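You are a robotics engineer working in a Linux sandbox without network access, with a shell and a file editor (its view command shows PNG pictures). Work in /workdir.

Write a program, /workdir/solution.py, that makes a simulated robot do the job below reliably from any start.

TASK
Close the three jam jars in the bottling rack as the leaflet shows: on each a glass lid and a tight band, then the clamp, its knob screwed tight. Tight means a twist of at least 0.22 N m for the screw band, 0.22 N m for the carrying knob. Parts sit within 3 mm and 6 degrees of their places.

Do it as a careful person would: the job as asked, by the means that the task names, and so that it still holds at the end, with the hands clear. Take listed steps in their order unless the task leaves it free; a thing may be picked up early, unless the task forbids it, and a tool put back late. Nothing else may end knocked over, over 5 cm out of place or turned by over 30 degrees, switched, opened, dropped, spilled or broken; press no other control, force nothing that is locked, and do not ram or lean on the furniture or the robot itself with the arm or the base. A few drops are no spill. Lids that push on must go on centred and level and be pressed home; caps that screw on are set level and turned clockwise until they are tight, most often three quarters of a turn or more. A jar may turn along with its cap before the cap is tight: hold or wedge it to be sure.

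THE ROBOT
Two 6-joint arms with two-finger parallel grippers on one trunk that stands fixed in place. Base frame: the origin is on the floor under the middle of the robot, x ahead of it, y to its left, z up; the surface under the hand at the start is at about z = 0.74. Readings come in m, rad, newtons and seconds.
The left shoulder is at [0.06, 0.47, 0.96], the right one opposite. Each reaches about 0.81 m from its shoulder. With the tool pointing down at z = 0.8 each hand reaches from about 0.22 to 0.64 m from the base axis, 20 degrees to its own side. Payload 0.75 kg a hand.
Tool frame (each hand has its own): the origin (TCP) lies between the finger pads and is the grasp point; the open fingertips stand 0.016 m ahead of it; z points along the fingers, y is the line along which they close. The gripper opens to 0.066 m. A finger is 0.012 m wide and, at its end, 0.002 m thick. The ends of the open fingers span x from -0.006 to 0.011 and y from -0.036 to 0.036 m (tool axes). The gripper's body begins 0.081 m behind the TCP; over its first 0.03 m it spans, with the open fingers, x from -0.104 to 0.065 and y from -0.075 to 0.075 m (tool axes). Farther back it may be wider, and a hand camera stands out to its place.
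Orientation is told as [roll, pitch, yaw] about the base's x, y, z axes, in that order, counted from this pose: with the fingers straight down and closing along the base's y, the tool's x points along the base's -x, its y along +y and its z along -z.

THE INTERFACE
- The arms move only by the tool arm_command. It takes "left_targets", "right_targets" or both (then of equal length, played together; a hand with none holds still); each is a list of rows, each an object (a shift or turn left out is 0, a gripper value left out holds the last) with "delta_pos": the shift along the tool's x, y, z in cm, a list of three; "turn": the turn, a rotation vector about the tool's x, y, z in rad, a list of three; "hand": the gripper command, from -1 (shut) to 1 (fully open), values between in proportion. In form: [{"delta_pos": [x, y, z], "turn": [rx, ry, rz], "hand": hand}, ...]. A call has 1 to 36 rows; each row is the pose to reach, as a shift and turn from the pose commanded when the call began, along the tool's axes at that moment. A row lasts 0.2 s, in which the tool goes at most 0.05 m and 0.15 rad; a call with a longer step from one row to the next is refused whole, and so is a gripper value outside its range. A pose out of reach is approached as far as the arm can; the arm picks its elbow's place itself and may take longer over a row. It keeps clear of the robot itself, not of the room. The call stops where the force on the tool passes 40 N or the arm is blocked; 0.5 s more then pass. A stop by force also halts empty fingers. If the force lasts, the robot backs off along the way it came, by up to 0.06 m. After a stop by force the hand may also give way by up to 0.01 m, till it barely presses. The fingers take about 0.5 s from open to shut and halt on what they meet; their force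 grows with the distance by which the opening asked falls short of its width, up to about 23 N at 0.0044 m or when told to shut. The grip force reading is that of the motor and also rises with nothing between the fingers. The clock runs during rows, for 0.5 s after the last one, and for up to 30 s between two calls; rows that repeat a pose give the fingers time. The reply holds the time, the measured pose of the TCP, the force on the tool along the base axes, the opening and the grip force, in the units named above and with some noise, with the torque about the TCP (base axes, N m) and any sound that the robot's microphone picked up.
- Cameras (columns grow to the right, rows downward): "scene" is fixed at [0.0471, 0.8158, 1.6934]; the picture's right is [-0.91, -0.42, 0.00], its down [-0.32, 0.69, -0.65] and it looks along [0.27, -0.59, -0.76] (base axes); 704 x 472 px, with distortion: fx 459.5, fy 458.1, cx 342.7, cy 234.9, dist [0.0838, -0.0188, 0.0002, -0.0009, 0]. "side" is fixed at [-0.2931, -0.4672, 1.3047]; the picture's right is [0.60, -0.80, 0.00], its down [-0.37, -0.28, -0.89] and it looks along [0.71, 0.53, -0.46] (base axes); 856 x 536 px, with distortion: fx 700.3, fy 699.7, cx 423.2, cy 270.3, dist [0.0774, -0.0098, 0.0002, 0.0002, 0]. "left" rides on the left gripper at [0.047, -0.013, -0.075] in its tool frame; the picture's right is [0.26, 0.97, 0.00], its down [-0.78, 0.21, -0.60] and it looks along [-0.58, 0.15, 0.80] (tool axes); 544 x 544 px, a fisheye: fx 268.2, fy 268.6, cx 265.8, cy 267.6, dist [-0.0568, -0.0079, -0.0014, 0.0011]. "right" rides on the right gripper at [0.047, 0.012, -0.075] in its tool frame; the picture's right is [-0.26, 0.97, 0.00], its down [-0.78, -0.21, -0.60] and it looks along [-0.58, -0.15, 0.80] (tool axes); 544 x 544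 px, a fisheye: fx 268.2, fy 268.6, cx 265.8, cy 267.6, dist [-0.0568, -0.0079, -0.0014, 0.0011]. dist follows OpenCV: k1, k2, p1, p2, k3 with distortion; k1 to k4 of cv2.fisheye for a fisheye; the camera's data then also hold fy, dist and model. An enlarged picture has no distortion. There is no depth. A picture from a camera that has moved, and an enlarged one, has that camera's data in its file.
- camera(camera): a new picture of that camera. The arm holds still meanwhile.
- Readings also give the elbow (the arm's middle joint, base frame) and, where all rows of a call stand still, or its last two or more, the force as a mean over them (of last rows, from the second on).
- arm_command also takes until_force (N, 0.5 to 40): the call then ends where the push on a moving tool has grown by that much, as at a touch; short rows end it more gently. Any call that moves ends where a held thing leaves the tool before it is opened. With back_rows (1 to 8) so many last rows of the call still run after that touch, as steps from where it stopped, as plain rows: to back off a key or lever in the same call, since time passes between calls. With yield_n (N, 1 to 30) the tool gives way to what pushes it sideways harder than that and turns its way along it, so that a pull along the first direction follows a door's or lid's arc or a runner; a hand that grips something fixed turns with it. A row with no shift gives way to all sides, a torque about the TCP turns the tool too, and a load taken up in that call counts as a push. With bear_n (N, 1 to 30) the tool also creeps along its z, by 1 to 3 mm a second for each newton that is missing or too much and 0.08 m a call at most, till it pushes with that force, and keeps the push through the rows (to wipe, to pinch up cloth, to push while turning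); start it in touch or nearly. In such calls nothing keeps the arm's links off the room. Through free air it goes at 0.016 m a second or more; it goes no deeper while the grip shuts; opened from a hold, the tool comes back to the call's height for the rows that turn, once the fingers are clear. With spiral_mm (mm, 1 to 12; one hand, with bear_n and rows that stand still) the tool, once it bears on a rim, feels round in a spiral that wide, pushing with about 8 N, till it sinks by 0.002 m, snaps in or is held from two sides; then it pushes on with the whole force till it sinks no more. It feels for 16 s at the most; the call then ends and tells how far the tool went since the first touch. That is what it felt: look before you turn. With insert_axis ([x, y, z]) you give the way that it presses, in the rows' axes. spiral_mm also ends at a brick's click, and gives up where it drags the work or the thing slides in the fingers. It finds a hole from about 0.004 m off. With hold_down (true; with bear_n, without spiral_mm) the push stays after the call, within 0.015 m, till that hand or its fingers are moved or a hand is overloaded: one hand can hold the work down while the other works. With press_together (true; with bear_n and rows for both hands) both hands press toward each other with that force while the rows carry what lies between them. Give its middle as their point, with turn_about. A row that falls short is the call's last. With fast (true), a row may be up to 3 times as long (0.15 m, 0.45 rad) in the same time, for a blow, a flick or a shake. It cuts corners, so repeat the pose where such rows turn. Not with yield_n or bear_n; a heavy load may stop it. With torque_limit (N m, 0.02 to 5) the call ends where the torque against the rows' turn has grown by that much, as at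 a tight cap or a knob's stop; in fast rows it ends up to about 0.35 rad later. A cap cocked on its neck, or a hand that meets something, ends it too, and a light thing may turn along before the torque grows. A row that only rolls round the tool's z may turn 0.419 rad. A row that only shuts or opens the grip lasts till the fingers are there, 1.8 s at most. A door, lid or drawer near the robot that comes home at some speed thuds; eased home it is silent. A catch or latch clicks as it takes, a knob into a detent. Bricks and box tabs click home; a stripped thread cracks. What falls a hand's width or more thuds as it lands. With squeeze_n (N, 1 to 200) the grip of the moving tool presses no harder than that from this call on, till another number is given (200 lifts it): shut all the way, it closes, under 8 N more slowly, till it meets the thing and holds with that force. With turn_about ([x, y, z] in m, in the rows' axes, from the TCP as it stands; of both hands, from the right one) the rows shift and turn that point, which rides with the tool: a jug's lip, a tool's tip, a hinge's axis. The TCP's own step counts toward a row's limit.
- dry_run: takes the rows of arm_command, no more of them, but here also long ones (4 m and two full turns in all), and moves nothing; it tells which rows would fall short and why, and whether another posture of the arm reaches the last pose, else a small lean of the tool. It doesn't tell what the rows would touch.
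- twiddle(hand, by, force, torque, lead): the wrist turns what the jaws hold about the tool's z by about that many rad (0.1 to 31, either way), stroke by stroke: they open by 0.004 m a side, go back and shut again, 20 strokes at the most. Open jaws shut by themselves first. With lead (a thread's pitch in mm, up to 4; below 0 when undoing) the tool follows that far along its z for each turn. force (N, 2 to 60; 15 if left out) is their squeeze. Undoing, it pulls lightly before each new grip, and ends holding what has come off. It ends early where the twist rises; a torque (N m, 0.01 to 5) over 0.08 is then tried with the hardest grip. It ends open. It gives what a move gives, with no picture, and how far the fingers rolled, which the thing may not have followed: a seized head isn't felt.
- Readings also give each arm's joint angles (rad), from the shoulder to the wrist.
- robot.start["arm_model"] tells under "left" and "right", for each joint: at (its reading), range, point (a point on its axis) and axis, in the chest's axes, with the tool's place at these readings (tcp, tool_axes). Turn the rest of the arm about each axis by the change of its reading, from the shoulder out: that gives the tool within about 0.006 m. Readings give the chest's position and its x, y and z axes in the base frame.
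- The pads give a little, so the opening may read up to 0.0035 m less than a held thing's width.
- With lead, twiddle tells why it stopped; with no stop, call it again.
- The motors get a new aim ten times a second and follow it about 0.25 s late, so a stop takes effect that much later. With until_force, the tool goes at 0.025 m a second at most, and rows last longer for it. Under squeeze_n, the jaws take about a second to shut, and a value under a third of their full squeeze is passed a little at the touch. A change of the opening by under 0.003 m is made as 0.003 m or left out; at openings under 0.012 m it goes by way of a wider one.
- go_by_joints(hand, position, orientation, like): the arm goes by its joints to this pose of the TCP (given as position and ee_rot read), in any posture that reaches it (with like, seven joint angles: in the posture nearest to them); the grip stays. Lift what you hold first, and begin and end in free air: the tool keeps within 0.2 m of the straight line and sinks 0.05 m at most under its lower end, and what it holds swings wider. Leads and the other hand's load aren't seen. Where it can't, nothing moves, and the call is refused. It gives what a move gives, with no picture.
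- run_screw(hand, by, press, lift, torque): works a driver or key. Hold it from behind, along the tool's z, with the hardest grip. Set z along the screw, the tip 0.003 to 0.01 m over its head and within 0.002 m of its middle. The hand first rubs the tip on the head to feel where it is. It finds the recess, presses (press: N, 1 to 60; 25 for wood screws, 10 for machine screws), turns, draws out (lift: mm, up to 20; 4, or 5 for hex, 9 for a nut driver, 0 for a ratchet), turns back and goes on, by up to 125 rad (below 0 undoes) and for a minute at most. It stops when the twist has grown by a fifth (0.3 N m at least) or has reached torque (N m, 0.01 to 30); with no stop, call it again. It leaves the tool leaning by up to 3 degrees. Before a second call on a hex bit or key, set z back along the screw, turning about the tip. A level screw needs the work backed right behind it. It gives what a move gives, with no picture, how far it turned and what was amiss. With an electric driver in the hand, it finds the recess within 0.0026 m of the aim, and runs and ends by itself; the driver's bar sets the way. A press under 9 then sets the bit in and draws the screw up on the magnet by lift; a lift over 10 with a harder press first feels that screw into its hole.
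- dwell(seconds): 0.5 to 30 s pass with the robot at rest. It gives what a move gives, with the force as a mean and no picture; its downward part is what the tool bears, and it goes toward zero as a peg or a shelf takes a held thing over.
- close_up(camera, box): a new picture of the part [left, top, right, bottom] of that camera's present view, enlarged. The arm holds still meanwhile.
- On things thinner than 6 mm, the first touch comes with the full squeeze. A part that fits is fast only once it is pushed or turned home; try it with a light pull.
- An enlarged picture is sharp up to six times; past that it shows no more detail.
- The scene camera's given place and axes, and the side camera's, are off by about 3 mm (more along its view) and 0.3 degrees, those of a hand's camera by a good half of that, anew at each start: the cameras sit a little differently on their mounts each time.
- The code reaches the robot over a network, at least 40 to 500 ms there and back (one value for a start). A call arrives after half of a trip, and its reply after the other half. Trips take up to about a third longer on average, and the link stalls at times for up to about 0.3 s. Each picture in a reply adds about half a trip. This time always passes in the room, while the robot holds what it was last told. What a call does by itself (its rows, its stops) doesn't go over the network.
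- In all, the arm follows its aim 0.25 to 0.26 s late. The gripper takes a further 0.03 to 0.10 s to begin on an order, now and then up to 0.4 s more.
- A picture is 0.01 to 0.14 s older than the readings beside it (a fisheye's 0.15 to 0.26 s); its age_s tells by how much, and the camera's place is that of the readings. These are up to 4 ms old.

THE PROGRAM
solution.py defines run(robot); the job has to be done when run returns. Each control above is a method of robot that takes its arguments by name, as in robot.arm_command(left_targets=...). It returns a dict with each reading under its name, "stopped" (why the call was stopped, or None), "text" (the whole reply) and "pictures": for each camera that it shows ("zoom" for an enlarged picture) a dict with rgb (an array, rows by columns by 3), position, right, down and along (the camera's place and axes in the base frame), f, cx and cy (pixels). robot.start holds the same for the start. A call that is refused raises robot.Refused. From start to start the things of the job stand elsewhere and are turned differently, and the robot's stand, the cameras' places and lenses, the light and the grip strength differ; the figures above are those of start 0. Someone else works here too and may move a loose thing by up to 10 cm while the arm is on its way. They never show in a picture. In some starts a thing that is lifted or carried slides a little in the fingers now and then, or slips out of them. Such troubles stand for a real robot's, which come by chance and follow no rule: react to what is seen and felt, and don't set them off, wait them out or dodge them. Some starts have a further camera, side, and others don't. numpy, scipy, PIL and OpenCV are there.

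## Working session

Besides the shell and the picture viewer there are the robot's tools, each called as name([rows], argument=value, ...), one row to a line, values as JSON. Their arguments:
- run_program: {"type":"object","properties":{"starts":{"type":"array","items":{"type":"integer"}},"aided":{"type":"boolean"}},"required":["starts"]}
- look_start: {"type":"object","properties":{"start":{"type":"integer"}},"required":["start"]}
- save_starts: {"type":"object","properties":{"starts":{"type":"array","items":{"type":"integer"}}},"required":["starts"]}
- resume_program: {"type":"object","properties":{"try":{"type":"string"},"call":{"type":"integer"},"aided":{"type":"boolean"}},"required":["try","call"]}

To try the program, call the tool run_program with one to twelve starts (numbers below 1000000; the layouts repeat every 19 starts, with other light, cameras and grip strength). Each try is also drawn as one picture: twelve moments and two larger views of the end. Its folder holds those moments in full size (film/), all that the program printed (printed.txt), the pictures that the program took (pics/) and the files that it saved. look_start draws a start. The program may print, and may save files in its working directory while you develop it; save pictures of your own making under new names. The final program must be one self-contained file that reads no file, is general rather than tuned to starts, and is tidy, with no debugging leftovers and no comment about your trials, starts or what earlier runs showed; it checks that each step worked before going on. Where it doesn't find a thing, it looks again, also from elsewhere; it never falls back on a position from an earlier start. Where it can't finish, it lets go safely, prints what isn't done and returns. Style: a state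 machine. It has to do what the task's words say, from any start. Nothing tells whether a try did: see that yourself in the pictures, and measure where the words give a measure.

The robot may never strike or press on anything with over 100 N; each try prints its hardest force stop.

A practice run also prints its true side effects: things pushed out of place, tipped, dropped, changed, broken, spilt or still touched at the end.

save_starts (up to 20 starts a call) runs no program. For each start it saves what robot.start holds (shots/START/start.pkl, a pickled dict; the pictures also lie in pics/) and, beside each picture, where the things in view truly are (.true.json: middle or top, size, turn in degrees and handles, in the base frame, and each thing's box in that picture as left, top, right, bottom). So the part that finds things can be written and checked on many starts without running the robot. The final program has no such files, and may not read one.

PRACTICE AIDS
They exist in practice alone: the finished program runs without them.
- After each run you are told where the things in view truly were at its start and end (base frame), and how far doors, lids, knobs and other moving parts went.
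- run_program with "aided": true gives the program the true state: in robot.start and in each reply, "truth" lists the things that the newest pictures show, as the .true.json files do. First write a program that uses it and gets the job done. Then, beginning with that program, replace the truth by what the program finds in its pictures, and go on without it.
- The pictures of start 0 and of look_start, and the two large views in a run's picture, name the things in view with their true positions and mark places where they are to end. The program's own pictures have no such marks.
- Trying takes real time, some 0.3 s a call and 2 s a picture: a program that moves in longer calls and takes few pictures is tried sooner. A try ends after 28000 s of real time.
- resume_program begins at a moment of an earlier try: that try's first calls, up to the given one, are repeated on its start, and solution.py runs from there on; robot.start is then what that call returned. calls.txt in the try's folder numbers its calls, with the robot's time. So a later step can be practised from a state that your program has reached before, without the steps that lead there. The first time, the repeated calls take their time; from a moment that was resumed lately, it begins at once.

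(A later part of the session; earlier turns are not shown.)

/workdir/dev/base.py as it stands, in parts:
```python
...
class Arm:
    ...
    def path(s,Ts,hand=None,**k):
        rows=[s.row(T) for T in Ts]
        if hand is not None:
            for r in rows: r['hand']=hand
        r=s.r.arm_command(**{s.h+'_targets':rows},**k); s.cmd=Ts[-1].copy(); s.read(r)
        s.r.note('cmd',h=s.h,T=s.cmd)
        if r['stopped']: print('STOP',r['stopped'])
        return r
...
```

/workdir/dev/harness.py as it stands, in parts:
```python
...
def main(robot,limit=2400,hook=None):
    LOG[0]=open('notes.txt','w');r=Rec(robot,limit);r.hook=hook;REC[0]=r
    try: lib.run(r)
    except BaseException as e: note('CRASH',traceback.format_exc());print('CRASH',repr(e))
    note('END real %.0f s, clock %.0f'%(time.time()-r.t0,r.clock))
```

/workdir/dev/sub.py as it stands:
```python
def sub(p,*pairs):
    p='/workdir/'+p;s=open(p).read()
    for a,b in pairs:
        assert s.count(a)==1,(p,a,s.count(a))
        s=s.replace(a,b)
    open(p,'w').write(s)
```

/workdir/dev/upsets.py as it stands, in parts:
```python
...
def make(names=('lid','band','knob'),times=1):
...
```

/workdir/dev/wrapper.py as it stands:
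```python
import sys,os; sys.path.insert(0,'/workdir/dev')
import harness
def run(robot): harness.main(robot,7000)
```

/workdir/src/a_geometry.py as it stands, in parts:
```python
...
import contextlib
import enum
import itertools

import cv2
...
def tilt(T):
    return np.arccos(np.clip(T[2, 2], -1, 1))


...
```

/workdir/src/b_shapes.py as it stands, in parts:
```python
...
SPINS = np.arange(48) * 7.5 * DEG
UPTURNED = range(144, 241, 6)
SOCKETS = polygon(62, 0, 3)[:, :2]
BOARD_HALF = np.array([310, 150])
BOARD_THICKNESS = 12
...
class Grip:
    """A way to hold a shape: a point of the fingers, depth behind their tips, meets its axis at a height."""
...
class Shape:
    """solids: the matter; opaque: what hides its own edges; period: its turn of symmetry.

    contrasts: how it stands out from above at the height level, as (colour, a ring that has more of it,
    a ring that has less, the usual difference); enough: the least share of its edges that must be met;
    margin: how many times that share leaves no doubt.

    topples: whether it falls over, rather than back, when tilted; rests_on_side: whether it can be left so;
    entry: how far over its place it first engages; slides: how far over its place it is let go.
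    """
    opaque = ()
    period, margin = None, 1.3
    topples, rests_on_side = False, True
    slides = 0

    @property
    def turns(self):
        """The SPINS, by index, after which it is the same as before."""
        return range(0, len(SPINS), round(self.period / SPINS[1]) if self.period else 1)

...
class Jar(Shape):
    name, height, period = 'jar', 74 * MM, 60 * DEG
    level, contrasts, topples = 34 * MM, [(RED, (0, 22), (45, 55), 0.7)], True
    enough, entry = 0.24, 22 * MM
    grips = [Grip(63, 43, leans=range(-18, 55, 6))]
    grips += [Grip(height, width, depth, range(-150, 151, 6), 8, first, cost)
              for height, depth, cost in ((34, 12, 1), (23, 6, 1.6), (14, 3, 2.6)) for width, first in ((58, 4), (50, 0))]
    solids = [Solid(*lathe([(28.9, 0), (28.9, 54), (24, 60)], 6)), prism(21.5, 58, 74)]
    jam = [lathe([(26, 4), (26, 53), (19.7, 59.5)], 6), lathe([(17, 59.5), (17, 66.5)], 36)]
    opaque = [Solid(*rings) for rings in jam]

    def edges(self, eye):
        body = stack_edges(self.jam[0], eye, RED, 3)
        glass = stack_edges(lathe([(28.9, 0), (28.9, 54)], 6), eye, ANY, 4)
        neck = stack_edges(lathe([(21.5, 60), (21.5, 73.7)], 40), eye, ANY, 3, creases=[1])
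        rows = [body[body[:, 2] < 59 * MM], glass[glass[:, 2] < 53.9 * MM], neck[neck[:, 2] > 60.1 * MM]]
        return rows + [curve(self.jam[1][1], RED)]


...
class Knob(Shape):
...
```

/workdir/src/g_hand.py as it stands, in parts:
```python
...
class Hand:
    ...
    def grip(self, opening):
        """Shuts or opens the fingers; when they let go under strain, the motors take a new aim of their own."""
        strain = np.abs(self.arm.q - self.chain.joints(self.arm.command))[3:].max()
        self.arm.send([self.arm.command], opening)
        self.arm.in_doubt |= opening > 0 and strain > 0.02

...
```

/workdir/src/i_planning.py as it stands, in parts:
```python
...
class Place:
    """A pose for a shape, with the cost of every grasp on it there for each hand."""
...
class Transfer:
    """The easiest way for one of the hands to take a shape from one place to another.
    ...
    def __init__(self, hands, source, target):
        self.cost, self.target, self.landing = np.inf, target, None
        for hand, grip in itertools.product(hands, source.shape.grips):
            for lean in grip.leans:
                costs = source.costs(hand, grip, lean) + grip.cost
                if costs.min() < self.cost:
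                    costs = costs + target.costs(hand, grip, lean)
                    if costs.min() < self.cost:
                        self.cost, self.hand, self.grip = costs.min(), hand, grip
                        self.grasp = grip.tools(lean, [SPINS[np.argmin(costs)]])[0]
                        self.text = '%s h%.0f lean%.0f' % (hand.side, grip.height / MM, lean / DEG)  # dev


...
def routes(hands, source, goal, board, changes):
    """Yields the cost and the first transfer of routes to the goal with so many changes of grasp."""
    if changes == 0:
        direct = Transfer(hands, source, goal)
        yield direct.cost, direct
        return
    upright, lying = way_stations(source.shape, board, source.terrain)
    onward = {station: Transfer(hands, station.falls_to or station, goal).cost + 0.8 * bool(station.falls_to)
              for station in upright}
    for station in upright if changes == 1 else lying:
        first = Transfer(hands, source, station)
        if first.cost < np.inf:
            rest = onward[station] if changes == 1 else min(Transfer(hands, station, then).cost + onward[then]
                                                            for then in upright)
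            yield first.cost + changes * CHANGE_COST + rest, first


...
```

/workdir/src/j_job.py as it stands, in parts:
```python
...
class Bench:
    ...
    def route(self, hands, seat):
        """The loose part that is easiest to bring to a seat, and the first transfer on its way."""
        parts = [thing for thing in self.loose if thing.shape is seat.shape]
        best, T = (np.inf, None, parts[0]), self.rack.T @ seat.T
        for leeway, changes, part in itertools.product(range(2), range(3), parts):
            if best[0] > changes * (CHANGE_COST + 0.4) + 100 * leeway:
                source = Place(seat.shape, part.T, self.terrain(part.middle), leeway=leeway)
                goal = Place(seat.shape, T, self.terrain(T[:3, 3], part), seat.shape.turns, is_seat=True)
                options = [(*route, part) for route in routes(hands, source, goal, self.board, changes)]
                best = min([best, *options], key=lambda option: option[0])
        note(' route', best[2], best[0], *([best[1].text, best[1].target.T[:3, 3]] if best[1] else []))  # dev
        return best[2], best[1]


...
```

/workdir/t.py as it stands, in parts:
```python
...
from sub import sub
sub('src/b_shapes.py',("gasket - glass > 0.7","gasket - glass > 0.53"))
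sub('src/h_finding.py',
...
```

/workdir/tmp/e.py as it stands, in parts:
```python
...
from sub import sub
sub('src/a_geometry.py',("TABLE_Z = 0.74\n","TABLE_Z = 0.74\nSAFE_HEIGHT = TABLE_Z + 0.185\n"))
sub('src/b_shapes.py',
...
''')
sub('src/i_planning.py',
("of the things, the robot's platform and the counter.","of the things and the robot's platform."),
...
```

View /workdir/tmp/show.png

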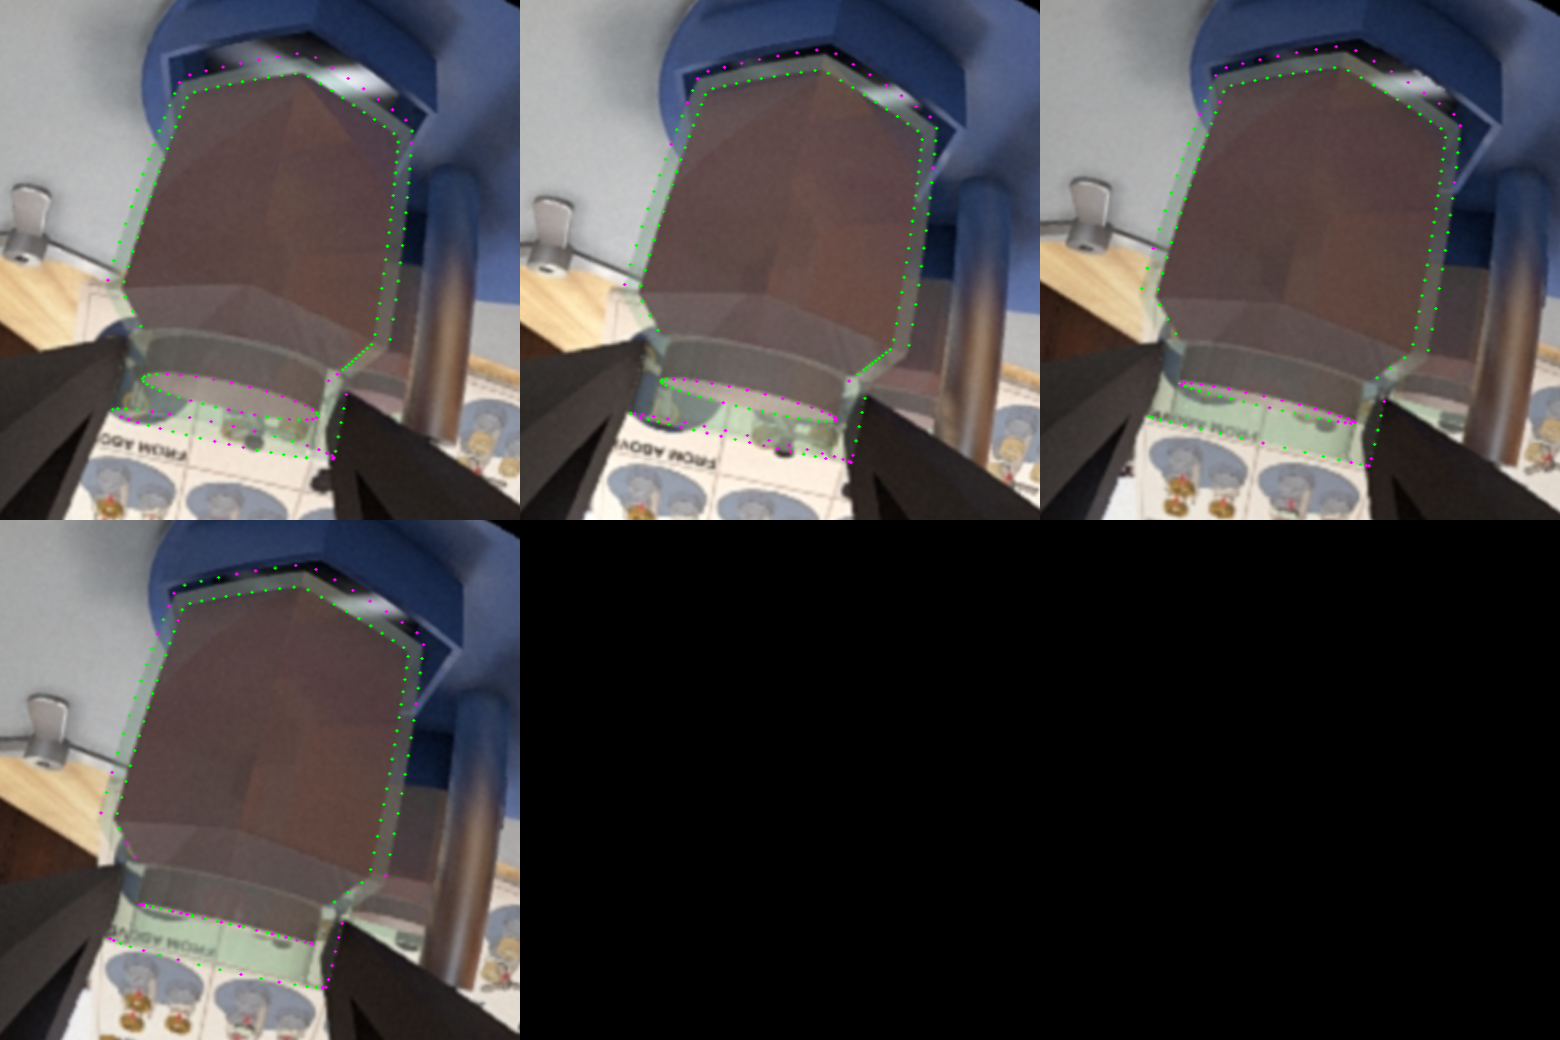

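```bash
cd /workdir; cat dev/upsets.py; python3 - <<'EOF'
import sys; sys.path.insert(0,'dev')
from sub import sub
sub('src/b_shapes.py',
('''((58, 4), (50, 0))]
''','''((58, 4), (50, 0))]
    grips += [Grip(68, 43, 6, range(-126, 127, 12), cost=LAST_RESORT + 9)]
'''),
('''UPTURNED = range(144, 241, 6)
''','''UPTURNED = range(144, 241, 6)
LAST_RESORT = 100
'''))
sub('src/i_planning.py',
('''            for lean in grip.leans:
''','''            for lean in grip.leans if grip.cost < self.cost else ():
'''),
('''for hand, grip in itertools.product(hands, source.shape.grips):''','''for grip, hand in itertools.product(source.shape.grips, hands):'''))
sub('src/j_job.py',('100 * leeway','LAST_RESORT * leeway'))
EOF
cd dev; time python3 plans.py jar 6 7 9 13
```

```text
"""hook: one jar, lid, band and the knob; the last three are first turned over on purpose; no screwing"""
import harness,lib,copy
from lib import *
def make(names=('lid','band','knob'),times=1):
    done={}
    def engage(job): job.seat.tight=True;return State.CHOOSE
    lib.Job.engage=engage
    def hook(job,state):
        if state.name!='CHOOSE': return
        b=job.bench
        if len(b.seats)==11: b.seats=[s for s in(b.seats[1],b.seats[4],b.seats[7],b.seats[10])]
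        seat=next((s for s in b.seats if not s.done),None)
        if not seat or seat.shape.name not in names or seat in done: return
        done[seat]=1;shape=seat.shape;opts=[]
        for part in [t for t in b.loose if t.shape is shape]:
            ter=b.terrain(part.middle);src=Place(shape,part.T,ter)
            for spot in free_spots(b.board,ter,3):
                for R in spun(SPINS[::6])[:,:3,:3]:
                    for tl in (126,120):
                        tgt=Place(shape,grounded(shape,R@rot_y(tl*DEG),spot,spot[2]+.06),ter,range(48),falls_to=True);t=Transfer(job.hands,src,tgt);opts.append((t.cost+(126-tl),t,part))
        c,job.transfer,job.part=min(opts,key=lambda o:o[0]);job.seat=seat
        if c==np.inf: note('CANNOT UPSET');return
        for t in b.loose:
            if t.shape is shape and t is not job.part: t.shape=copy.copy(shape)
        try:
            for f in(job.approach,job.grasp,job.carry,job.align,job.lower): f()
        except Setback as e: note('UPSET FAILED',e);job.free_hand()
        job.robot.dwell(seconds=1)
        note('UPSET',shape.name,[(fmt(t.middle),t.tilt) for t in true_things(job.robot.camera(camera=job.hand.side)['truth']) if t.shape is shape])
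    return hook
6 4s j 0.7 l24 | j 0.0 l0
7 3s j 0.3 l18 | j 0.5 l18
9 3s j 0.3 l18 | j 0.0 l0
13 4s j 0.3 l12 | j 0.0 l0
real	0m16.740s
user	0m15.044s
sys	0m1.663s
```

```bash
cd /workdir; cat > solution.py <<'EOF'
import sys,os; sys.path.insert(0,'/workdir/dev')
import harness,lib
from lib import *
S={'n':0}
orig=lib.Place.costs
def costs(self,hand,grip,lean):
    if S['n']<1 and self.turns==(0,) and grip is not JAR.grips[-1]: return np.full(48,np.inf)
    return orig(self,hand,grip,lean)
lib.Place.costs=costs
def hook(job,state):
    if state.name=='GRASP': S['n']+=1
    if state.name=='CHOOSE' and len(job.bench.seats)==11:
        import copy
        b=job.bench;b.seats=b.seats[:1]
        for t in b.loose:
            if t.shape is JAR and tilt(t.T)<1: t.shape=copy.copy(JAR)
def run(robot): harness.main(robot,1200,hook)
EOF
```

```text
(no output)
```

run_program(starts=[6,7,9], aided=true)

```text
start 6: the program ran to its end; ended at 870 s after 209 calls; force stops 0; side effects: none; picture: runs/023_start6/film.png
truly, at the start (base frame, m): plum jam jar middle [0.591, 0.234, 0.789], turned 1.0 degrees; glass lid middle [0.343, 0.339, 0.747], turned 153.0 degrees; plum jam jar middle [0.744, 0.209, 0.765], turned 94.0 degrees; glass lid middle [0.442, 0.369, 0.754], turned -104.0 degrees; plum jam jar middle [0.6, 0.337, 0.789], turned -48.0 degrees; glass lid middle [0.515, 0.268, 0.759], turned 39.0 degrees; three-armed clamp middle [0.618, -0.15, 0.76], turned -90.0 degrees; screw band middle [0.33, -0.18, 0.75], turned 156.0 degrees; screw band middle [0.503, -0.219, 0.762], turned 57.0 degrees; screw band middle [0.331, -0.097, 0.75], turned 159.0 degrees; carrying knob middle [0.404, 0.211, 0.769], turned -48.0 degrees; bottling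 rack middle [0.495, 0.05, 0.814], turned -90.0 degrees; preserving board middle [0.535, 0.05, 0.746], turned -90.0 degrees
truly, at the end (base frame, m): plum jam jar middle [0.591, 0.234, 0.789], turned 1.0 degrees; glass lid middle [0.343, 0.339, 0.747], turned 153.0 degrees; plum jam jar middle [0.744, 0.209, 0.765], turned 94.0 degrees; glass lid middle [0.442, 0.369, 0.754], turned -104.0 degrees; plum jam jar middle [0.6, 0.337, 0.789], turned -48.0 degrees; glass lid middle [0.515, 0.268, 0.759], turned 39.0 degrees; three-armed clamp middle [0.618, -0.15, 0.76], turned -90.0 degrees; screw band middle [0.33, -0.18, 0.75], turned 156.0 degrees; screw band middle [0.503, -0.219, 0.762], turned 57.0 degrees; screw band middle [0.331, -0.097, 0.75], turned 159.0 degrees; carrying knob middle [0.404, 0.211, 0.769], turned -48.0 degrees; bottling rack middle [0.495, 0.05, 0.814], turned -90.0 degrees; preserving board middle [0.535, 0.05, 0.746], turned -90.0 degrees; jam batch leaflet middle [0.873, 0.064, 0.873], turned -92.0 degrees
choose: no hand can get at the jar
choose: no hand can get at the jar
choose: no hand can get at the jar
choose: no hand can get at the jar
choose: no hand can get at the jar
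choose: no hand can get at the jar
choose: no hand can get at the jar
choose: no hand can get at the jar
choose: no hand can get at the jar
choose: no hand can get at the jar
choose: no hand can get at the jar
choose: no hand can get at the jar
choose: no hand can get at the jar
choose: no hand can get at the jar
choose: no hand can get at the jar
choose: no hand can get at the jar
choose: no hand can get at the jar
CRASH SystemExit('time limit')

start 7: the program ran to its end; ended at 288 s after 95 calls; force stops 0; side effects: none; picture: runs/023_start7/film.png
truly, at the start (base frame, m): plum jam jar middle [0.46, 0.265, 0.789], turned 73.0 degrees; glass lid middle [0.494, 0.369, 0.759], turned -11.0 degrees; plum jam jar middle [0.313, 0.285, 0.765], turned 173.0 degrees; glass lid middle [0.572, 0.384, 0.759], turned -115.0 degrees; plum jam jar middle [0.65, 0.193, 0.789], turned -10.0 degrees; glass lid middle [0.652, 0.269, 0.759], turned 105.0 degrees; three-armed clamp middle [0.618, -0.1, 0.76], turned -90.0 degrees; screw band middle [0.371, -0.123, 0.758], turned 170.0 degrees; screw band middle [0.436, -0.219, 0.759], turned 99.0 degrees; screw band middle [0.516, -0.22, 0.759], turned 137.0 degrees; carrying knob middle [0.357, -0.019, 0.757], turned -172.0 degrees; bottling rack middle [0.495, 0.1, 0.814], turned -90.0 degrees; preserving board middle [0.535, 0.1, 0.746], turned -90.0 degrees
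truly, at the end (base frame, m): plum jam jar middle [0.46, 0.265, 0.789], turned 73.0 degrees; plum jam jar middle [0.556, 0.1, 0.799], turned 90.0 degrees; glass lid middle [0.572, 0.384, 0.759], turned -115.0 degrees; plum jam jar middle [0.65, 0.193, 0.789], turned -10.0 degrees; glass lid middle [0.652, 0.269, 0.759], turned 105.0 degrees; three-armed clamp middle [0.618, -0.1, 0.76], turned -90.0 degrees; screw band middle [0.371, -0.123, 0.758], turned 170.0 degrees; screw band middle [0.436, -0.219, 0.759], turned 99.0 degrees; screw band middle [0.516, -0.22, 0.759], turned 137.0 degrees; carrying knob middle [0.357, -0.019, 0.757], turned -172.0 degrees
truly, parts that move: linen top drawer slides from 0 (shut) to 230 (open) mm: 0 at the start, 0 to 0 on the way, 0 at the end
the jars are closed and clamped

start 9: the program ran to its end; ended at 587 s after 123 calls; force stops 0; side effects: none; picture: runs/023_start9/film.png
truly, at the start (base frame, m): plum jam jar middle [0.478, 0.331, 0.789], turned 173.0 degrees; glass lid middle [0.457, 0.421, 0.754], turned 110.0 degrees; plum jam jar middle [0.745, 0.225, 0.765], turned 160.0 degrees; glass lid middle [0.582, 0.359, 0.759], turned 3.0 degrees; plum jam jar middle [0.664, 0.364, 0.789], turned 134.0 degrees; glass lid middle [0.4, 0.336, 0.759], turned -1.0 degrees; three-armed clamp middle [0.618, -0.1, 0.76], turned -90.0 degrees; screw band middle [0.432, -0.081, 0.762], turned 32.0 degrees; screw band middle [0.413, -0.194, 0.762], turned -68.0 degrees; screw band middle [0.515, -0.165, 0.762], turned -90.0 degrees; carrying knob middle [0.345, -0.134, 0.757], turned -177.0 degrees; bottling rack middle [0.495, 0.1, 0.814], turned -90.0 degrees; preserving board middle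 [0.535, 0.1, 0.746], turned -90.0 degrees; gingerbread wall middle [0.48, 0.345, 0.564], turned -90.0 degrees
truly, at the end (base frame, m): plum jam jar middle [0.478, 0.331, 0.789], turned 173.0 degrees; glass lid middle [0.457, 0.421, 0.754], turned 110.0 degrees; plum jam jar middle [0.745, 0.225, 0.765], turned 160.0 degrees; glass lid middle [0.582, 0.359, 0.759], turned 3.0 degrees; plum jam jar middle [0.664, 0.364, 0.789], turned 134.0 degrees; glass lid middle [0.4, 0.336, 0.759], turned -1.0 degrees; three-armed clamp middle [0.618, -0.1, 0.76], turned -90.0 degrees; screw band middle [0.432, -0.081, 0.762], turned 32.0 degrees; screw band middle [0.413, -0.194, 0.762], turned -68.0 degrees; screw band middle [0.515, -0.165, 0.762], turned -90.0 degrees; carrying knob middle [0.345, -0.134, 0.757], turned -177.0 degrees; bottling rack middle [0.495, 0.1, 0.814], turned -90.0 degrees; preserving board middle [0.535, 0.1, 0.746], turned -90.0 degrees
truly, parts that move: linen top drawer slides from 0 (shut) to 230 (open) mm: 0 at the start, 0 to 0 on the way, 0 at the end
choose: no hand can get at the jar
choose: no hand can get at the jar
choose: no hand can get at the jar
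CRASH SystemExit('time limit')
```

```bash
cd /workdir; for r in 7 9; do grep -v -E "  cand| look" runs/023_start$r/notes.txt | sed -n '6,75p' | cut -c1-160; echo; done
```

```text
SURVEY t=19 #6
board(538 105 746) t0 <err(3.0 4.7 0.0) t0 y0.1> rack(498 105 814) t0 <err(3.3 5.2 0.0) t0 y-0.1>
board(537 104 746) t0 <err(2.4 4.2 0.0) t0 y0.2> rack(497 104 814) t0 <err(1.8 3.6 0.0) t0 y0.2>
CHOOSE t=139 #39
 route jar(314 288 763) t90 <err(-0.9 -0.7 -1.7) t90> 113.01 left h68 lean-90 (307 145 765)
APPROACH t=139 #39
  measure n200 q0.38 x0.8 (-0.4 0.5 1.0 35 -40 1.6) jar(313 288 764) t92 <err(-1.3 -0.3 -0.7) t90>
GRASP t=175 #41
  settle (-0.7 0.5 1.7) #43
  down (0.3 0.2 1.6) (1.4 -1.9 7.3)
  settle (0.0 0.6 -0.6) #45
  shut 42.40 (-0.0 0.8 -1.1) jar(313 288 764) t92 <err(-1.3 -0.3 -0.7) t90>
  measure n169 q0.38 x0.6 (0.1 0.4 0.4 6.3 33 -12.1) jar(315 287 800) t91 <err(-1.4 0.1 -0.2) t91>
CARRY t=186 #48
  place cost 0.01 (307 145 765)
  measure n169 q0.37 x0.1 (-0.0 -0.1 -0.3 -2.0 10.2 -0.5) jar(308 183 948) t90 <err(-0.6 -1.5 -0.1) t90>
ALIGN t=193 #50
  measure n160 q0.41 x0.1 (-0.1 0.2 0.3 4.1 -7.1 3.1) jar(307 184 779) t89 <err(-0.4 0.2 0.4) t89>
LOWER t=201 #54
  down (0.6 -0.7 1.9) (-7.5 8.3 4.5)
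  measure n163 q0.40 x0.0 (0.0 0.1 0.1 0.4 0.3 0.6) jar(307 182 766) t90 <err(-0.3 -0.2 0.6) t90>
  down (-0.3 0.3 0.5) (3.3 -0.9 8.7)
CHOOSE t=212 #61
 route jar(307 182 765) t90 <err(-0.3 -0.2 0.1) t90> 2.18 left h63 lean48 (559 104 762)
APPROACH t=212 #61
  measure n200 q0.39 x0.2 (-0.4 -0.7 -0.5 -7.4 -2.8 1.4) jar(307 182 765) t90 <err(-0.8 -0.9 -0.4) t90>
GRASP t=228 #64
  settle (0.4 0.5 0.5) #66
  down (5.4 -1.8 3.7) (-7.3 3.1 8.9)
  settle (0.6 1.1 -0.1) #68
  shut 42.10 (0.2 1.5 -0.4) jar(307 182 765) t90 <err(-0.8 -0.9 -0.4) t90>
  measure n186 q0.43 x0.6 (-0.5 1.1 -0.3 0.9 3.6 -0.6) jar(306 181 796) t90 <err(-0.9 -0.4 -0.5) t90>
CARRY t=240 #71
  place cost 0.57 (559 104 762)
  measure n187 q0.42 x0.1 (0.0 -0.2 -0.4 -1.9 -0.7 2.8) jar(558 105 955) t1 <err(0.4 0.3 -0.5) t1 y0.3>
ALIGN t=249 #73
  measure n186 q0.42 x0.0 (-0.1 -0.1 0.1 -5.6 -2.4 -2.8) jar(558 106 830) t1 <err(-0.1 -0.2 0.1) t1 y-0.1>
  settle (-0.4 -0.4 1.6) #79
  measure n186 q0.44 x0.0 (-0.0 0.0 0.0 -0.9 1.6 2.3) jar(559 103 828) t0 <err(0.0 -0.1 0.8) t1 y-0.2>
  hover (-0.6 -0.7 29)
LOWER t=259 #80
  down (-1.1 1.1 -3.2) (5.8 -1.8 4.2)
  measure n124 q0.39 x0.1 (0.1 -0.3 -0.3 2.6 -0.5 -4.6) jar(558 104 808) t0 <err(0.6 -0.0 0.3) t1 y-0.2>
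  down (-1.0 0.4 -3.7) (5.8 -1.8 4.2)
  down (-0.9 -0.4 0.4) (9.3 -2.0 6.0)
  measure n114 q0.38 x0.1 (-0.1 0.5 0.1 10.4 -3.3 6.1) jar(558 103 800) t0 <err(0.7 -0.4 0.7) t0 y0.6>
  down (-0.7 0.0 0.7) (9.3 -2.0 6.0)
INSPECT t=272 #88
  measure n128 q0.40 x0.3 (-1.0 0.0 0.5 6.1 -1.9 1.6) jar(558 104 799) t0 <err(0.5 -0.0 0.5) t0 y0.4>
  seated (-0.9 0.2 0.5) 0.37 0.09
CHOOSE t=272 #89
FINISH t=272 #89
END real 493 s, clock 288

board(534 98 746) t0 rack(495 108 814) t0
SURVEY t=17 #6
board(534 99 746) t0 <err(-1.4 -0.7 0.0) t0 y-0.1> rack(494 100 814) t0 <err(-0.8 -0.3 0.0) t0 y-0.2>
board(534 99 746) t0 <err(-0.9 -0.7 0.0) t0 y-0.2> rack(495 99 814) t0 <err(-0.3 -0.7 0.0) t0 y-0.2>
CHOOSE t=137 #39
 route jar(746 225 763) t91 <err(1.0 0.2 -2.1) t90> inf
!!! SETBACK no hand can get at the jar
RECOVER t=137 #39
CHOOSE t=173 #43
SEARCH t=173 #43
  fallen jar (728 228 774) 1.29 jar(745 224 763) t90 <err(0.7 -0.6 -2.0) t90>
  fallen jar (758 222 774) 1.29 jar(745 224 763) t90 <err(0.7 -0.6 -2.0) t90>
  either 0.31 jar(745 224 763) t90 <err(0.7 -0.6 -2.0) t90> 0.15 jar(744 224 762) t86 <err(-1.0 0.1 -3.3) t90>
  fallen jar (730 228 774) 1.29 jar(745 224 763) t90 <err(0.7 -0.5 -1.6) t90>
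  fallen jar (760 224 774) 1.29 jar(745 224 763) t90 <err(0.7 -0.5 -1.6) t90>
  either 0.31 jar(745 224 763) t90 <err(0.7 -0.5 -1.6) t90> 0.15 jar(744 224 762) t87 <err(-1.0 0.1 -3.1) t90>
  fallen jar (730 228 774) 1.29 jar(745 224 763) t90 <err(0.7 -0.5 -1.6) t90>
  fallen jar (580 -290 774) 1.29 jar(745 224 763) t90 <err(0.7 -0.5 -1.6) t90>
  either 0.31 jar(745 224 763) t90 <err(0.7 -0.5 -1.6) t90> 0.15 jar(744 224 762) t87 <err(-1.0 0.1 -3.1) t90>
CHOOSE t=305 #70
 route jar(745 224 763) t90 <err(0.7 -0.5 -1.6) t90> inf
!!! SETBACK no hand can get at the jar
RECOVER t=305 #70
CHOOSE t=341 #74
SEARCH t=341 #74
  fallen jar (722 228 774) 1.27 jar(746 224 763) t90 <err(1.0 -0.3 -2.2) t90>
  fallen jar (750 216 774) 1.27 jar(746 224 762) t90 <err(1.4 -0.3 -3.2) t90>
  either 0.31 jar(746 224 762) t90 <err(1.4 -0.3 -3.2) t90> 0.15 jar(745 225 760) t86 <err(0.2 0.5 -5.4) t90>
  fallen jar (726 228 774) 1.29 jar(745 224 764) t90 <err(0.5 -0.2 -1.0) t90>
  fallen jar (756 222 774) 1.29 jar(745 224 764) t90 <err(0.5 -0.2 -1.0) t90>
  either 0.31 jar(745 224 764) t90 <err(0.5 -0.2 -1.0) t90> 0.12 jar(744 225 760) t81 <err(-0.5 0.6 -4.6) t90>
  either 0.32 jar(745 224 764) t90 <err(0.5 -0.2 -1.0) t90> 0.12 jar(744 225 761) t81 <err(-0.5 0.6 -4.4) t90>
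CHOOSE t=481 #102
 route jar(745 224 764) t90 <err(0.5 -0.2 -1.0) t90> inf
!!! SETBACK no hand can get at the jar
RECOVER t=481 #102
CHOOSE t=505 #106
SEARCH t=505 #106
  fallen jar (726 226 774) 1.23 jar(746 224 763) t90 <err(1.1 -0.1 -2.2) t90>
  fallen jar (698 234 782) 1.23 jar(746 224 763) t90 <err(1.1 -0.1 -2.2) t90>
  either 0.30 jar(746 224 763) t90 <err(1.1 -0.1 -2.2) t90> 0.14 jar(745 225 760) t83 <err(0.2 0.8 -5.1) t90>
  fallen jar (728 228 774) 1.29 jar(746 224 762) t90 <err(1.4 -0.1 -2.6) t90>
  fallen jar (698 232 782) 1.29 jar(746 224 762) t90 <err(1.4 -0.1 -2.6) t90>
  either 0.31 jar(746 224 762) t90 <err(1.4 -0.1 -2.6) t90> 0.11 jar(745 226 757) t83 <err(0.7 1.7 -7.6) t90>
CRASH Traceback (most recent call last):
  File "/workdir/dev/harness.py", line 33, in main
    try: lib.run(r)
         ~~~~~~~^^^
  File "/workdir/src/j_job.py", line 554, in run
    Job(robot).run()
    ~~~~~~~~~~~~~~^^
  File "/workdir/src/j_job.py", line 156, in run
    state = getattr(self, state.name.lower())()
  File "/workdir/src/j_job.py", line 301, in search
    views += self.look_around(hand, centre, radius, count)
             ~~~~~~~~~~~~~~~~^^^^^^^^^^^^^^^^^^^^^^^^^^^^^
    self.use(hand)
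    ~~~~~~~~^^^^^^
  File "/workdir/src/j_job.py", line 168, in use
    other.park()
    ~~~~~~~~~~^^
  File "/workdir/src/g_hand.py", line 122, in park
    self.travel(pose(waist @ TOOL_DOWN, self.chain.shoulder + waist @ [0.22, 0, 0.07]))
    ~~~~~~~~~~~^^^^^^^^^^^^^^^^^^^^^^^^^^^^^^^^^^^^^^^^^^^^^^^^^^^^^^^^^^^^^^^^^^^^^^^^
  File "/workdir/src/g_hand.py", line 117, in travel
    self.persist(lambda: self.way_to(T), opening=opening)
    ~~~~~~~~~~~~^^^^^^^^^^^^^^^^^^^^^^^^^^^^^^^^^^^^^^^^^
  File "/workdir/src/g_hand.py", line 75, in persist
    if self.arm.follow(plan(), **options):
       ~~~~~~~~~~~~~~~^^^^^^^^^^^^^^^^^^^
```

```bash
cd /workdir; python3 - <<'EOF'
import sys; sys.path.insert(0,'dev')
from sub import sub
sub('src/b_shapes.py',
('''    grips += [Grip(68, 43, 6, range(-126, 127, 12), cost=LAST_RESORT + 9)]
''','''    spare_grips = [Grip(68, 43, 6, range(-126, 127, 12), cost=4)]
'''),
('LAST_RESORT = 100\n',''),
('''    opaque = ()
''','''    opaque, spare_grips = [], []
'''),
('''how far over its place it is let go.
''','''how far over its place it is let go;
    spare_grips: what is tried where its usual grips fail.
'''))
sub('src/i_planning.py',
('''itertools.product(source.shape.grips, hands):''','''itertools.product(source.shape.grips + source.shape.spare_grips * source.leeway, hands):'''),
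('''    onward = {station: Transfer(hands, station.falls_to or station, goal).cost + 0.8 * bool(station.falls_to)
              for station in upright}
''','''
    @functools.cache
    def onward(station):
        return Transfer(hands, station.falls_to or station, goal).cost + 0.8 * bool(station.falls_to)

'''),
('onward[station]','onward(station)'),('onward[then]','onward(then)'))
sub('src/j_job.py',('LAST_RESORT * leeway','100 * leeway'))
sub('src/a_geometry.py',('import enum\n','import enum\nimport functools\n'))
EOF
cat > solution.py <<'EOF'
import sys,os; sys.path.insert(0,'/workdir/dev')
import harness,upsets
def run(robot): harness.main(robot,2000,upsets.make(('lid','knob')))
EOF
cd dev; time python3 plans.py all 2 5
```

```text
2 24s j 0.3 l18 | j 0.0 l0 | j/ 1.2 l36 | l 0.3 l12 | l/ 0.0 l0 | l 0.2 l6 | b 0.3 l12 | b 0.9 l30 | b 0.6 r24 | c 0.3 r24 VIA | k 3.1 r54
5 23s j 0.3 l18 | j/ 0.0 l0 | l/ 0.5 l12 | l/ 0.0 l0 | l/ 0.6 l12 | b 0.3 l18 | b/ 0.0 r0 VIA | b 0.6 r24 | c 0.2 r18 VIA | k 0.0 r0 VIA
real	0m48.295s
user	0m46.827s
sys	0m1.392s
```

run_program(starts=[0,3,8], aided=true)

```text
start 0: the program ran to its end; ended at 555 s after 268 calls; force stops 0; side effects: none; picture: runs/024_start0/film.png
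truly, at the start (base frame, m): plum jam jar middle [0.352, 0.191, 0.782], turned 23.0 degrees; glass lid middle [0.693, 0.294, 0.755], turned 69.0 degrees; plum jam jar middle [0.644, 0.095, 0.789], turned 172.0 degrees; glass lid middle [0.537, 0.152, 0.759], turned 76.0 degrees; plum jam jar middle [0.503, 0.268, 0.789], turned 141.0 degrees; glass lid middle [0.377, 0.277, 0.755], turned -9.0 degrees; three-armed clamp middle [0.66, -0.244, 0.76], turned 87.0 degrees; screw band middle [0.438, -0.224, 0.762], turned 98.0 degrees; screw band middle [0.346, -0.278, 0.75], turned 73.0 degrees; screw band middle [0.526, -0.169, 0.762], turned 136.0 degrees; carrying knob middle [0.357, -0.171, 0.757], turned -166.0 degrees; bottling rack middle [0.495, 0.0, 0.814], turned -90.0 degrees; preserving board middle [0.535, 0.0, 0.746], turned -90.0 degrees
truly, at the end (base frame, m): plum jam jar middle [0.463, -0.053, 0.799], turned 150.0 degrees; glass lid middle [0.463, -0.054, 0.837], turned -119.0 degrees; plum jam jar middle [0.644, 0.095, 0.789], turned 172.0 degrees; glass lid middle [0.537, 0.152, 0.759], turned 76.0 degrees; plum jam jar middle [0.503, 0.268, 0.789], turned 141.0 degrees; glass lid middle [0.377, 0.277, 0.755], turned -10.0 degrees; three-armed clamp middle [0.66, -0.244, 0.76], turned 87.0 degrees; screw band middle [0.463, -0.053, 0.842], turned 53.0 degrees; screw band middle [0.346, -0.278, 0.75], turned 73.0 degrees; screw band middle [0.526, -0.169, 0.762], turned 136.0 degrees; carrying knob middle [0.495, 0.0, 0.888], turned -112.0 degrees
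the jars are closed and clamped

start 3: the program ran to its end; ended at 644 s after 258 calls; force stops 0; side effects: none; picture: runs/024_start3/film.png
truly, at the start (base frame, m): plum jam jar middle [0.713, 0.373, 0.782], turned 108.0 degrees; glass lid middle [0.622, 0.294, 0.759], turned -21.0 degrees; plum jam jar middle [0.681, 0.221, 0.789], turned 108.0 degrees; glass lid middle [0.338, 0.373, 0.747], turned -22.0 degrees; plum jam jar middle [0.626, 0.405, 0.789], turned -173.0 degrees; glass lid middle [0.427, 0.406, 0.759], turned 164.0 degrees; three-armed clamp middle [0.618, -0.1, 0.76], turned -90.0 degrees; screw band middle [0.347, -0.078, 0.75], turned 98.0 degrees; screw band middle [0.383, -0.201, 0.757], turned 170.0 degrees; screw band middle [0.515, -0.165, 0.762], turned -90.0 degrees; carrying knob middle [0.48, -0.036, 0.769], turned 5.0 degrees; bottling rack middle [0.495, 0.1, 0.814], turned -90.0 degrees; preserving board middle [0.535, 0.1, 0.746], turned -90.0 degrees
truly, at the end (base frame, m): plum jam jar middle [0.713, 0.373, 0.782], turned 108.0 degrees; glass lid middle [0.622, 0.294, 0.759], turned -21.0 degrees; plum jam jar middle [0.681, 0.221, 0.789], turned 108.0 degrees; glass lid middle [0.338, 0.373, 0.747], turned -22.0 degrees; plum jam jar middle [0.464, 0.153, 0.799], turned 90.0 degrees; glass lid middle [0.463, 0.153, 0.837], turned -136.0 degrees; three-armed clamp middle [0.618, -0.1, 0.76], turned -90.0 degrees; screw band middle [0.464, 0.153, 0.842], turned 39.0 degrees; screw band middle [0.382, -0.201, 0.757], turned 170.0 degrees; screw band middle [0.515, -0.165, 0.762], turned -90.0 degrees; carrying knob middle [0.495, 0.1, 0.888], turned 68.0 degrees
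truly, parts that move: linen top drawer slides from 0 (shut) to 230 (open) mm: 0 at the start, 0 to 0 on the way, 0 at the end
approach: the knob lies otherwise than it seemed
the jars are closed and clamped

start 8: the program ran to its end; ended at 592 s after 247 calls; force stops 0; side effects: none; picture: runs/024_start8/film.png
truly, at the start (base frame, m): plum jam jar middle [0.342, 0.145, 0.777], turned 160.0 degrees; glass lid middle [0.446, 0.253, 0.759], turned -134.0 degrees; plum jam jar middle [0.665, 0.141, 0.789], turned 164.0 degrees; glass lid middle [0.35, 0.309, 0.747], turned -109.0 degrees; plum jam jar middle [0.633, 0.296, 0.789], turned -153.0 degrees; glass lid middle [0.452, 0.138, 0.759], turned -16.0 degrees; three-armed clamp middle [0.646, -0.211, 0.76], turned 10.0 degrees; screw band middle [0.433, -0.307, 0.762], turned 54.0 degrees; screw band middle [0.331, -0.112, 0.75], turned -111.0 degrees; screw band middle [0.405, -0.22, 0.762], turned 113.0 degrees; carrying knob middle [0.477, -0.163, 0.769], turned -47.0 degrees; bottling rack middle [0.495, 0.0, 0.814], turned -90.0 degrees; preserving board middle [0.535, 0.0, 0.746], turned -90.0 degrees
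truly, at the end (base frame, m): plum jam jar middle [0.464, 0.053, 0.799], turned 91.0 degrees; glass lid middle [0.464, 0.053, 0.837], turned -35.0 degrees; plum jam jar middle [0.665, 0.141, 0.789], turned 164.0 degrees; glass lid middle [0.35, 0.309, 0.747], turned -109.0 degrees; plum jam jar middle [0.633, 0.296, 0.789], turned -153.0 degrees; glass lid middle [0.452, 0.138, 0.759], turned -16.0 degrees; three-armed clamp middle [0.646, -0.212, 0.76], turned 10.0 degrees; screw band middle [0.433, -0.307, 0.762], turned 54.0 degrees; screw band middle [0.464, 0.053, 0.842], turned -59.0 degrees; screw band middle [0.405, -0.22, 0.762], turned 113.0 degrees; carrying knob middle [0.495, 0.0, 0.888], turned 158.0 degrees
carry: the knob has slipped out of the fingers
the jars are closed and clamped
```

```bash
cd /workdir; grep -h -E "UPSET|^ route|SETBACK|^END" runs/024_*/notes.txt | cut -c1-150; cp dev/wrapper.py solution.py
```

```text
 route jar(353 194 783) t16 <err(-3.0 -1.3 1.2) t16 y0.5> 1.08 left h63 lean36 (469 -50 762)
UPSET FAILED the lid has turned in the fingers
UPSET lid [('(332 119 747)', 180), ('(537 152 759)', 0), ('(377 277 755)', 39)]
 route lid(334 122 749) t178 <err(-2.4 -1.4 2.2) t180> 5.11 right h10 lean144 (309 96 761)
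 route lid(309 103 761) t90 <err(1.9 -1.9 0.4) t90> 2.06 left h7 lean48 (469 -50 830)
 route band(444 -221 762) t0 <err(1.9 -1.4 -0.3) t0> 0.11 right h7 lean6 (469 -50 832)
UPSET knob [('(313 91 756)', 70)]
 route knob(316 94 756) t77 <err(-1.7 -1.0 0.2) t70> 1.57 left h21 lean36 (500 4.8 871)
END real 718 s, clock 555
 route jar(623 406 788) t1 <err(1.6 -0.1 -1.3) t0 y1.5> 0.03 left h63 lean0 (459 155 762)
UPSET lid [('(622 294 759)', 0), ('(338 373 747)', 0), ('(367 285 750)', 11)]
 route lid(363 287 747) t0 <err(0.4 1.3 -3.1) t11> 0.42 left h7 lean0 (460 154 830)
 route band(339 -73 749) t0 <err(-3.3 3.6 -0.9) t0> 0.29 left h7 lean12 (459 155 832)
UPSET knob [('(307 -110 757)', 180)]
 route knob(300 -109 755) t178 <err(-1.7 0.1 -1.9) t180> 5.01 right h28 lean144 (300 75 758)
 route knob(301 94 758) t90 <err(-2.8 -0.3 -0.3) t90> 2.11 left h21 lean48 (490 101 871)
!!! SETBACK the knob lies otherwise than it seemed
 route knob(304 93 756) t98 <err(-0.5 -0.9 -2.0) t90> 3.92 left h21 lean54 (490 101 871)
END real 816 s, clock 644
 route jar(341 144 777) t0 <err(-0.4 -0.1 0.4) t0 y0.4> 0.06 left h63 lean6 (463 52 762)
UPSET lid [('(364 159 747)', 0), ('(350 309 747)', 0), ('(452 138 759)', 0)]
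 route lid(362 158 747) t0 <err(-1.1 -0.1 -0.4) t0> 0.22 left h7 lean6 (464 52 830)
 route band(331 -114 749) t0 <err(0.5 -0.3 -0.7) t0> 0.37 left h7 lean18 (464 52 832)
UPSET knob [('(318 -145 756)', 70)]
 route knob(318 -146 756) t80 <err(0.3 0.2 -0.2) t70> 1.83 right h21 lean42 (496 -0.2 871)
!!! SETBACK the knob has slipped out of the fingers
 route knob(337 -42 754) t77 <err(1.0 -0.2 -1.6) t70> 1.68 right h21 lean42 (496 -0.6 871)
END real 734 s, clock 591
```

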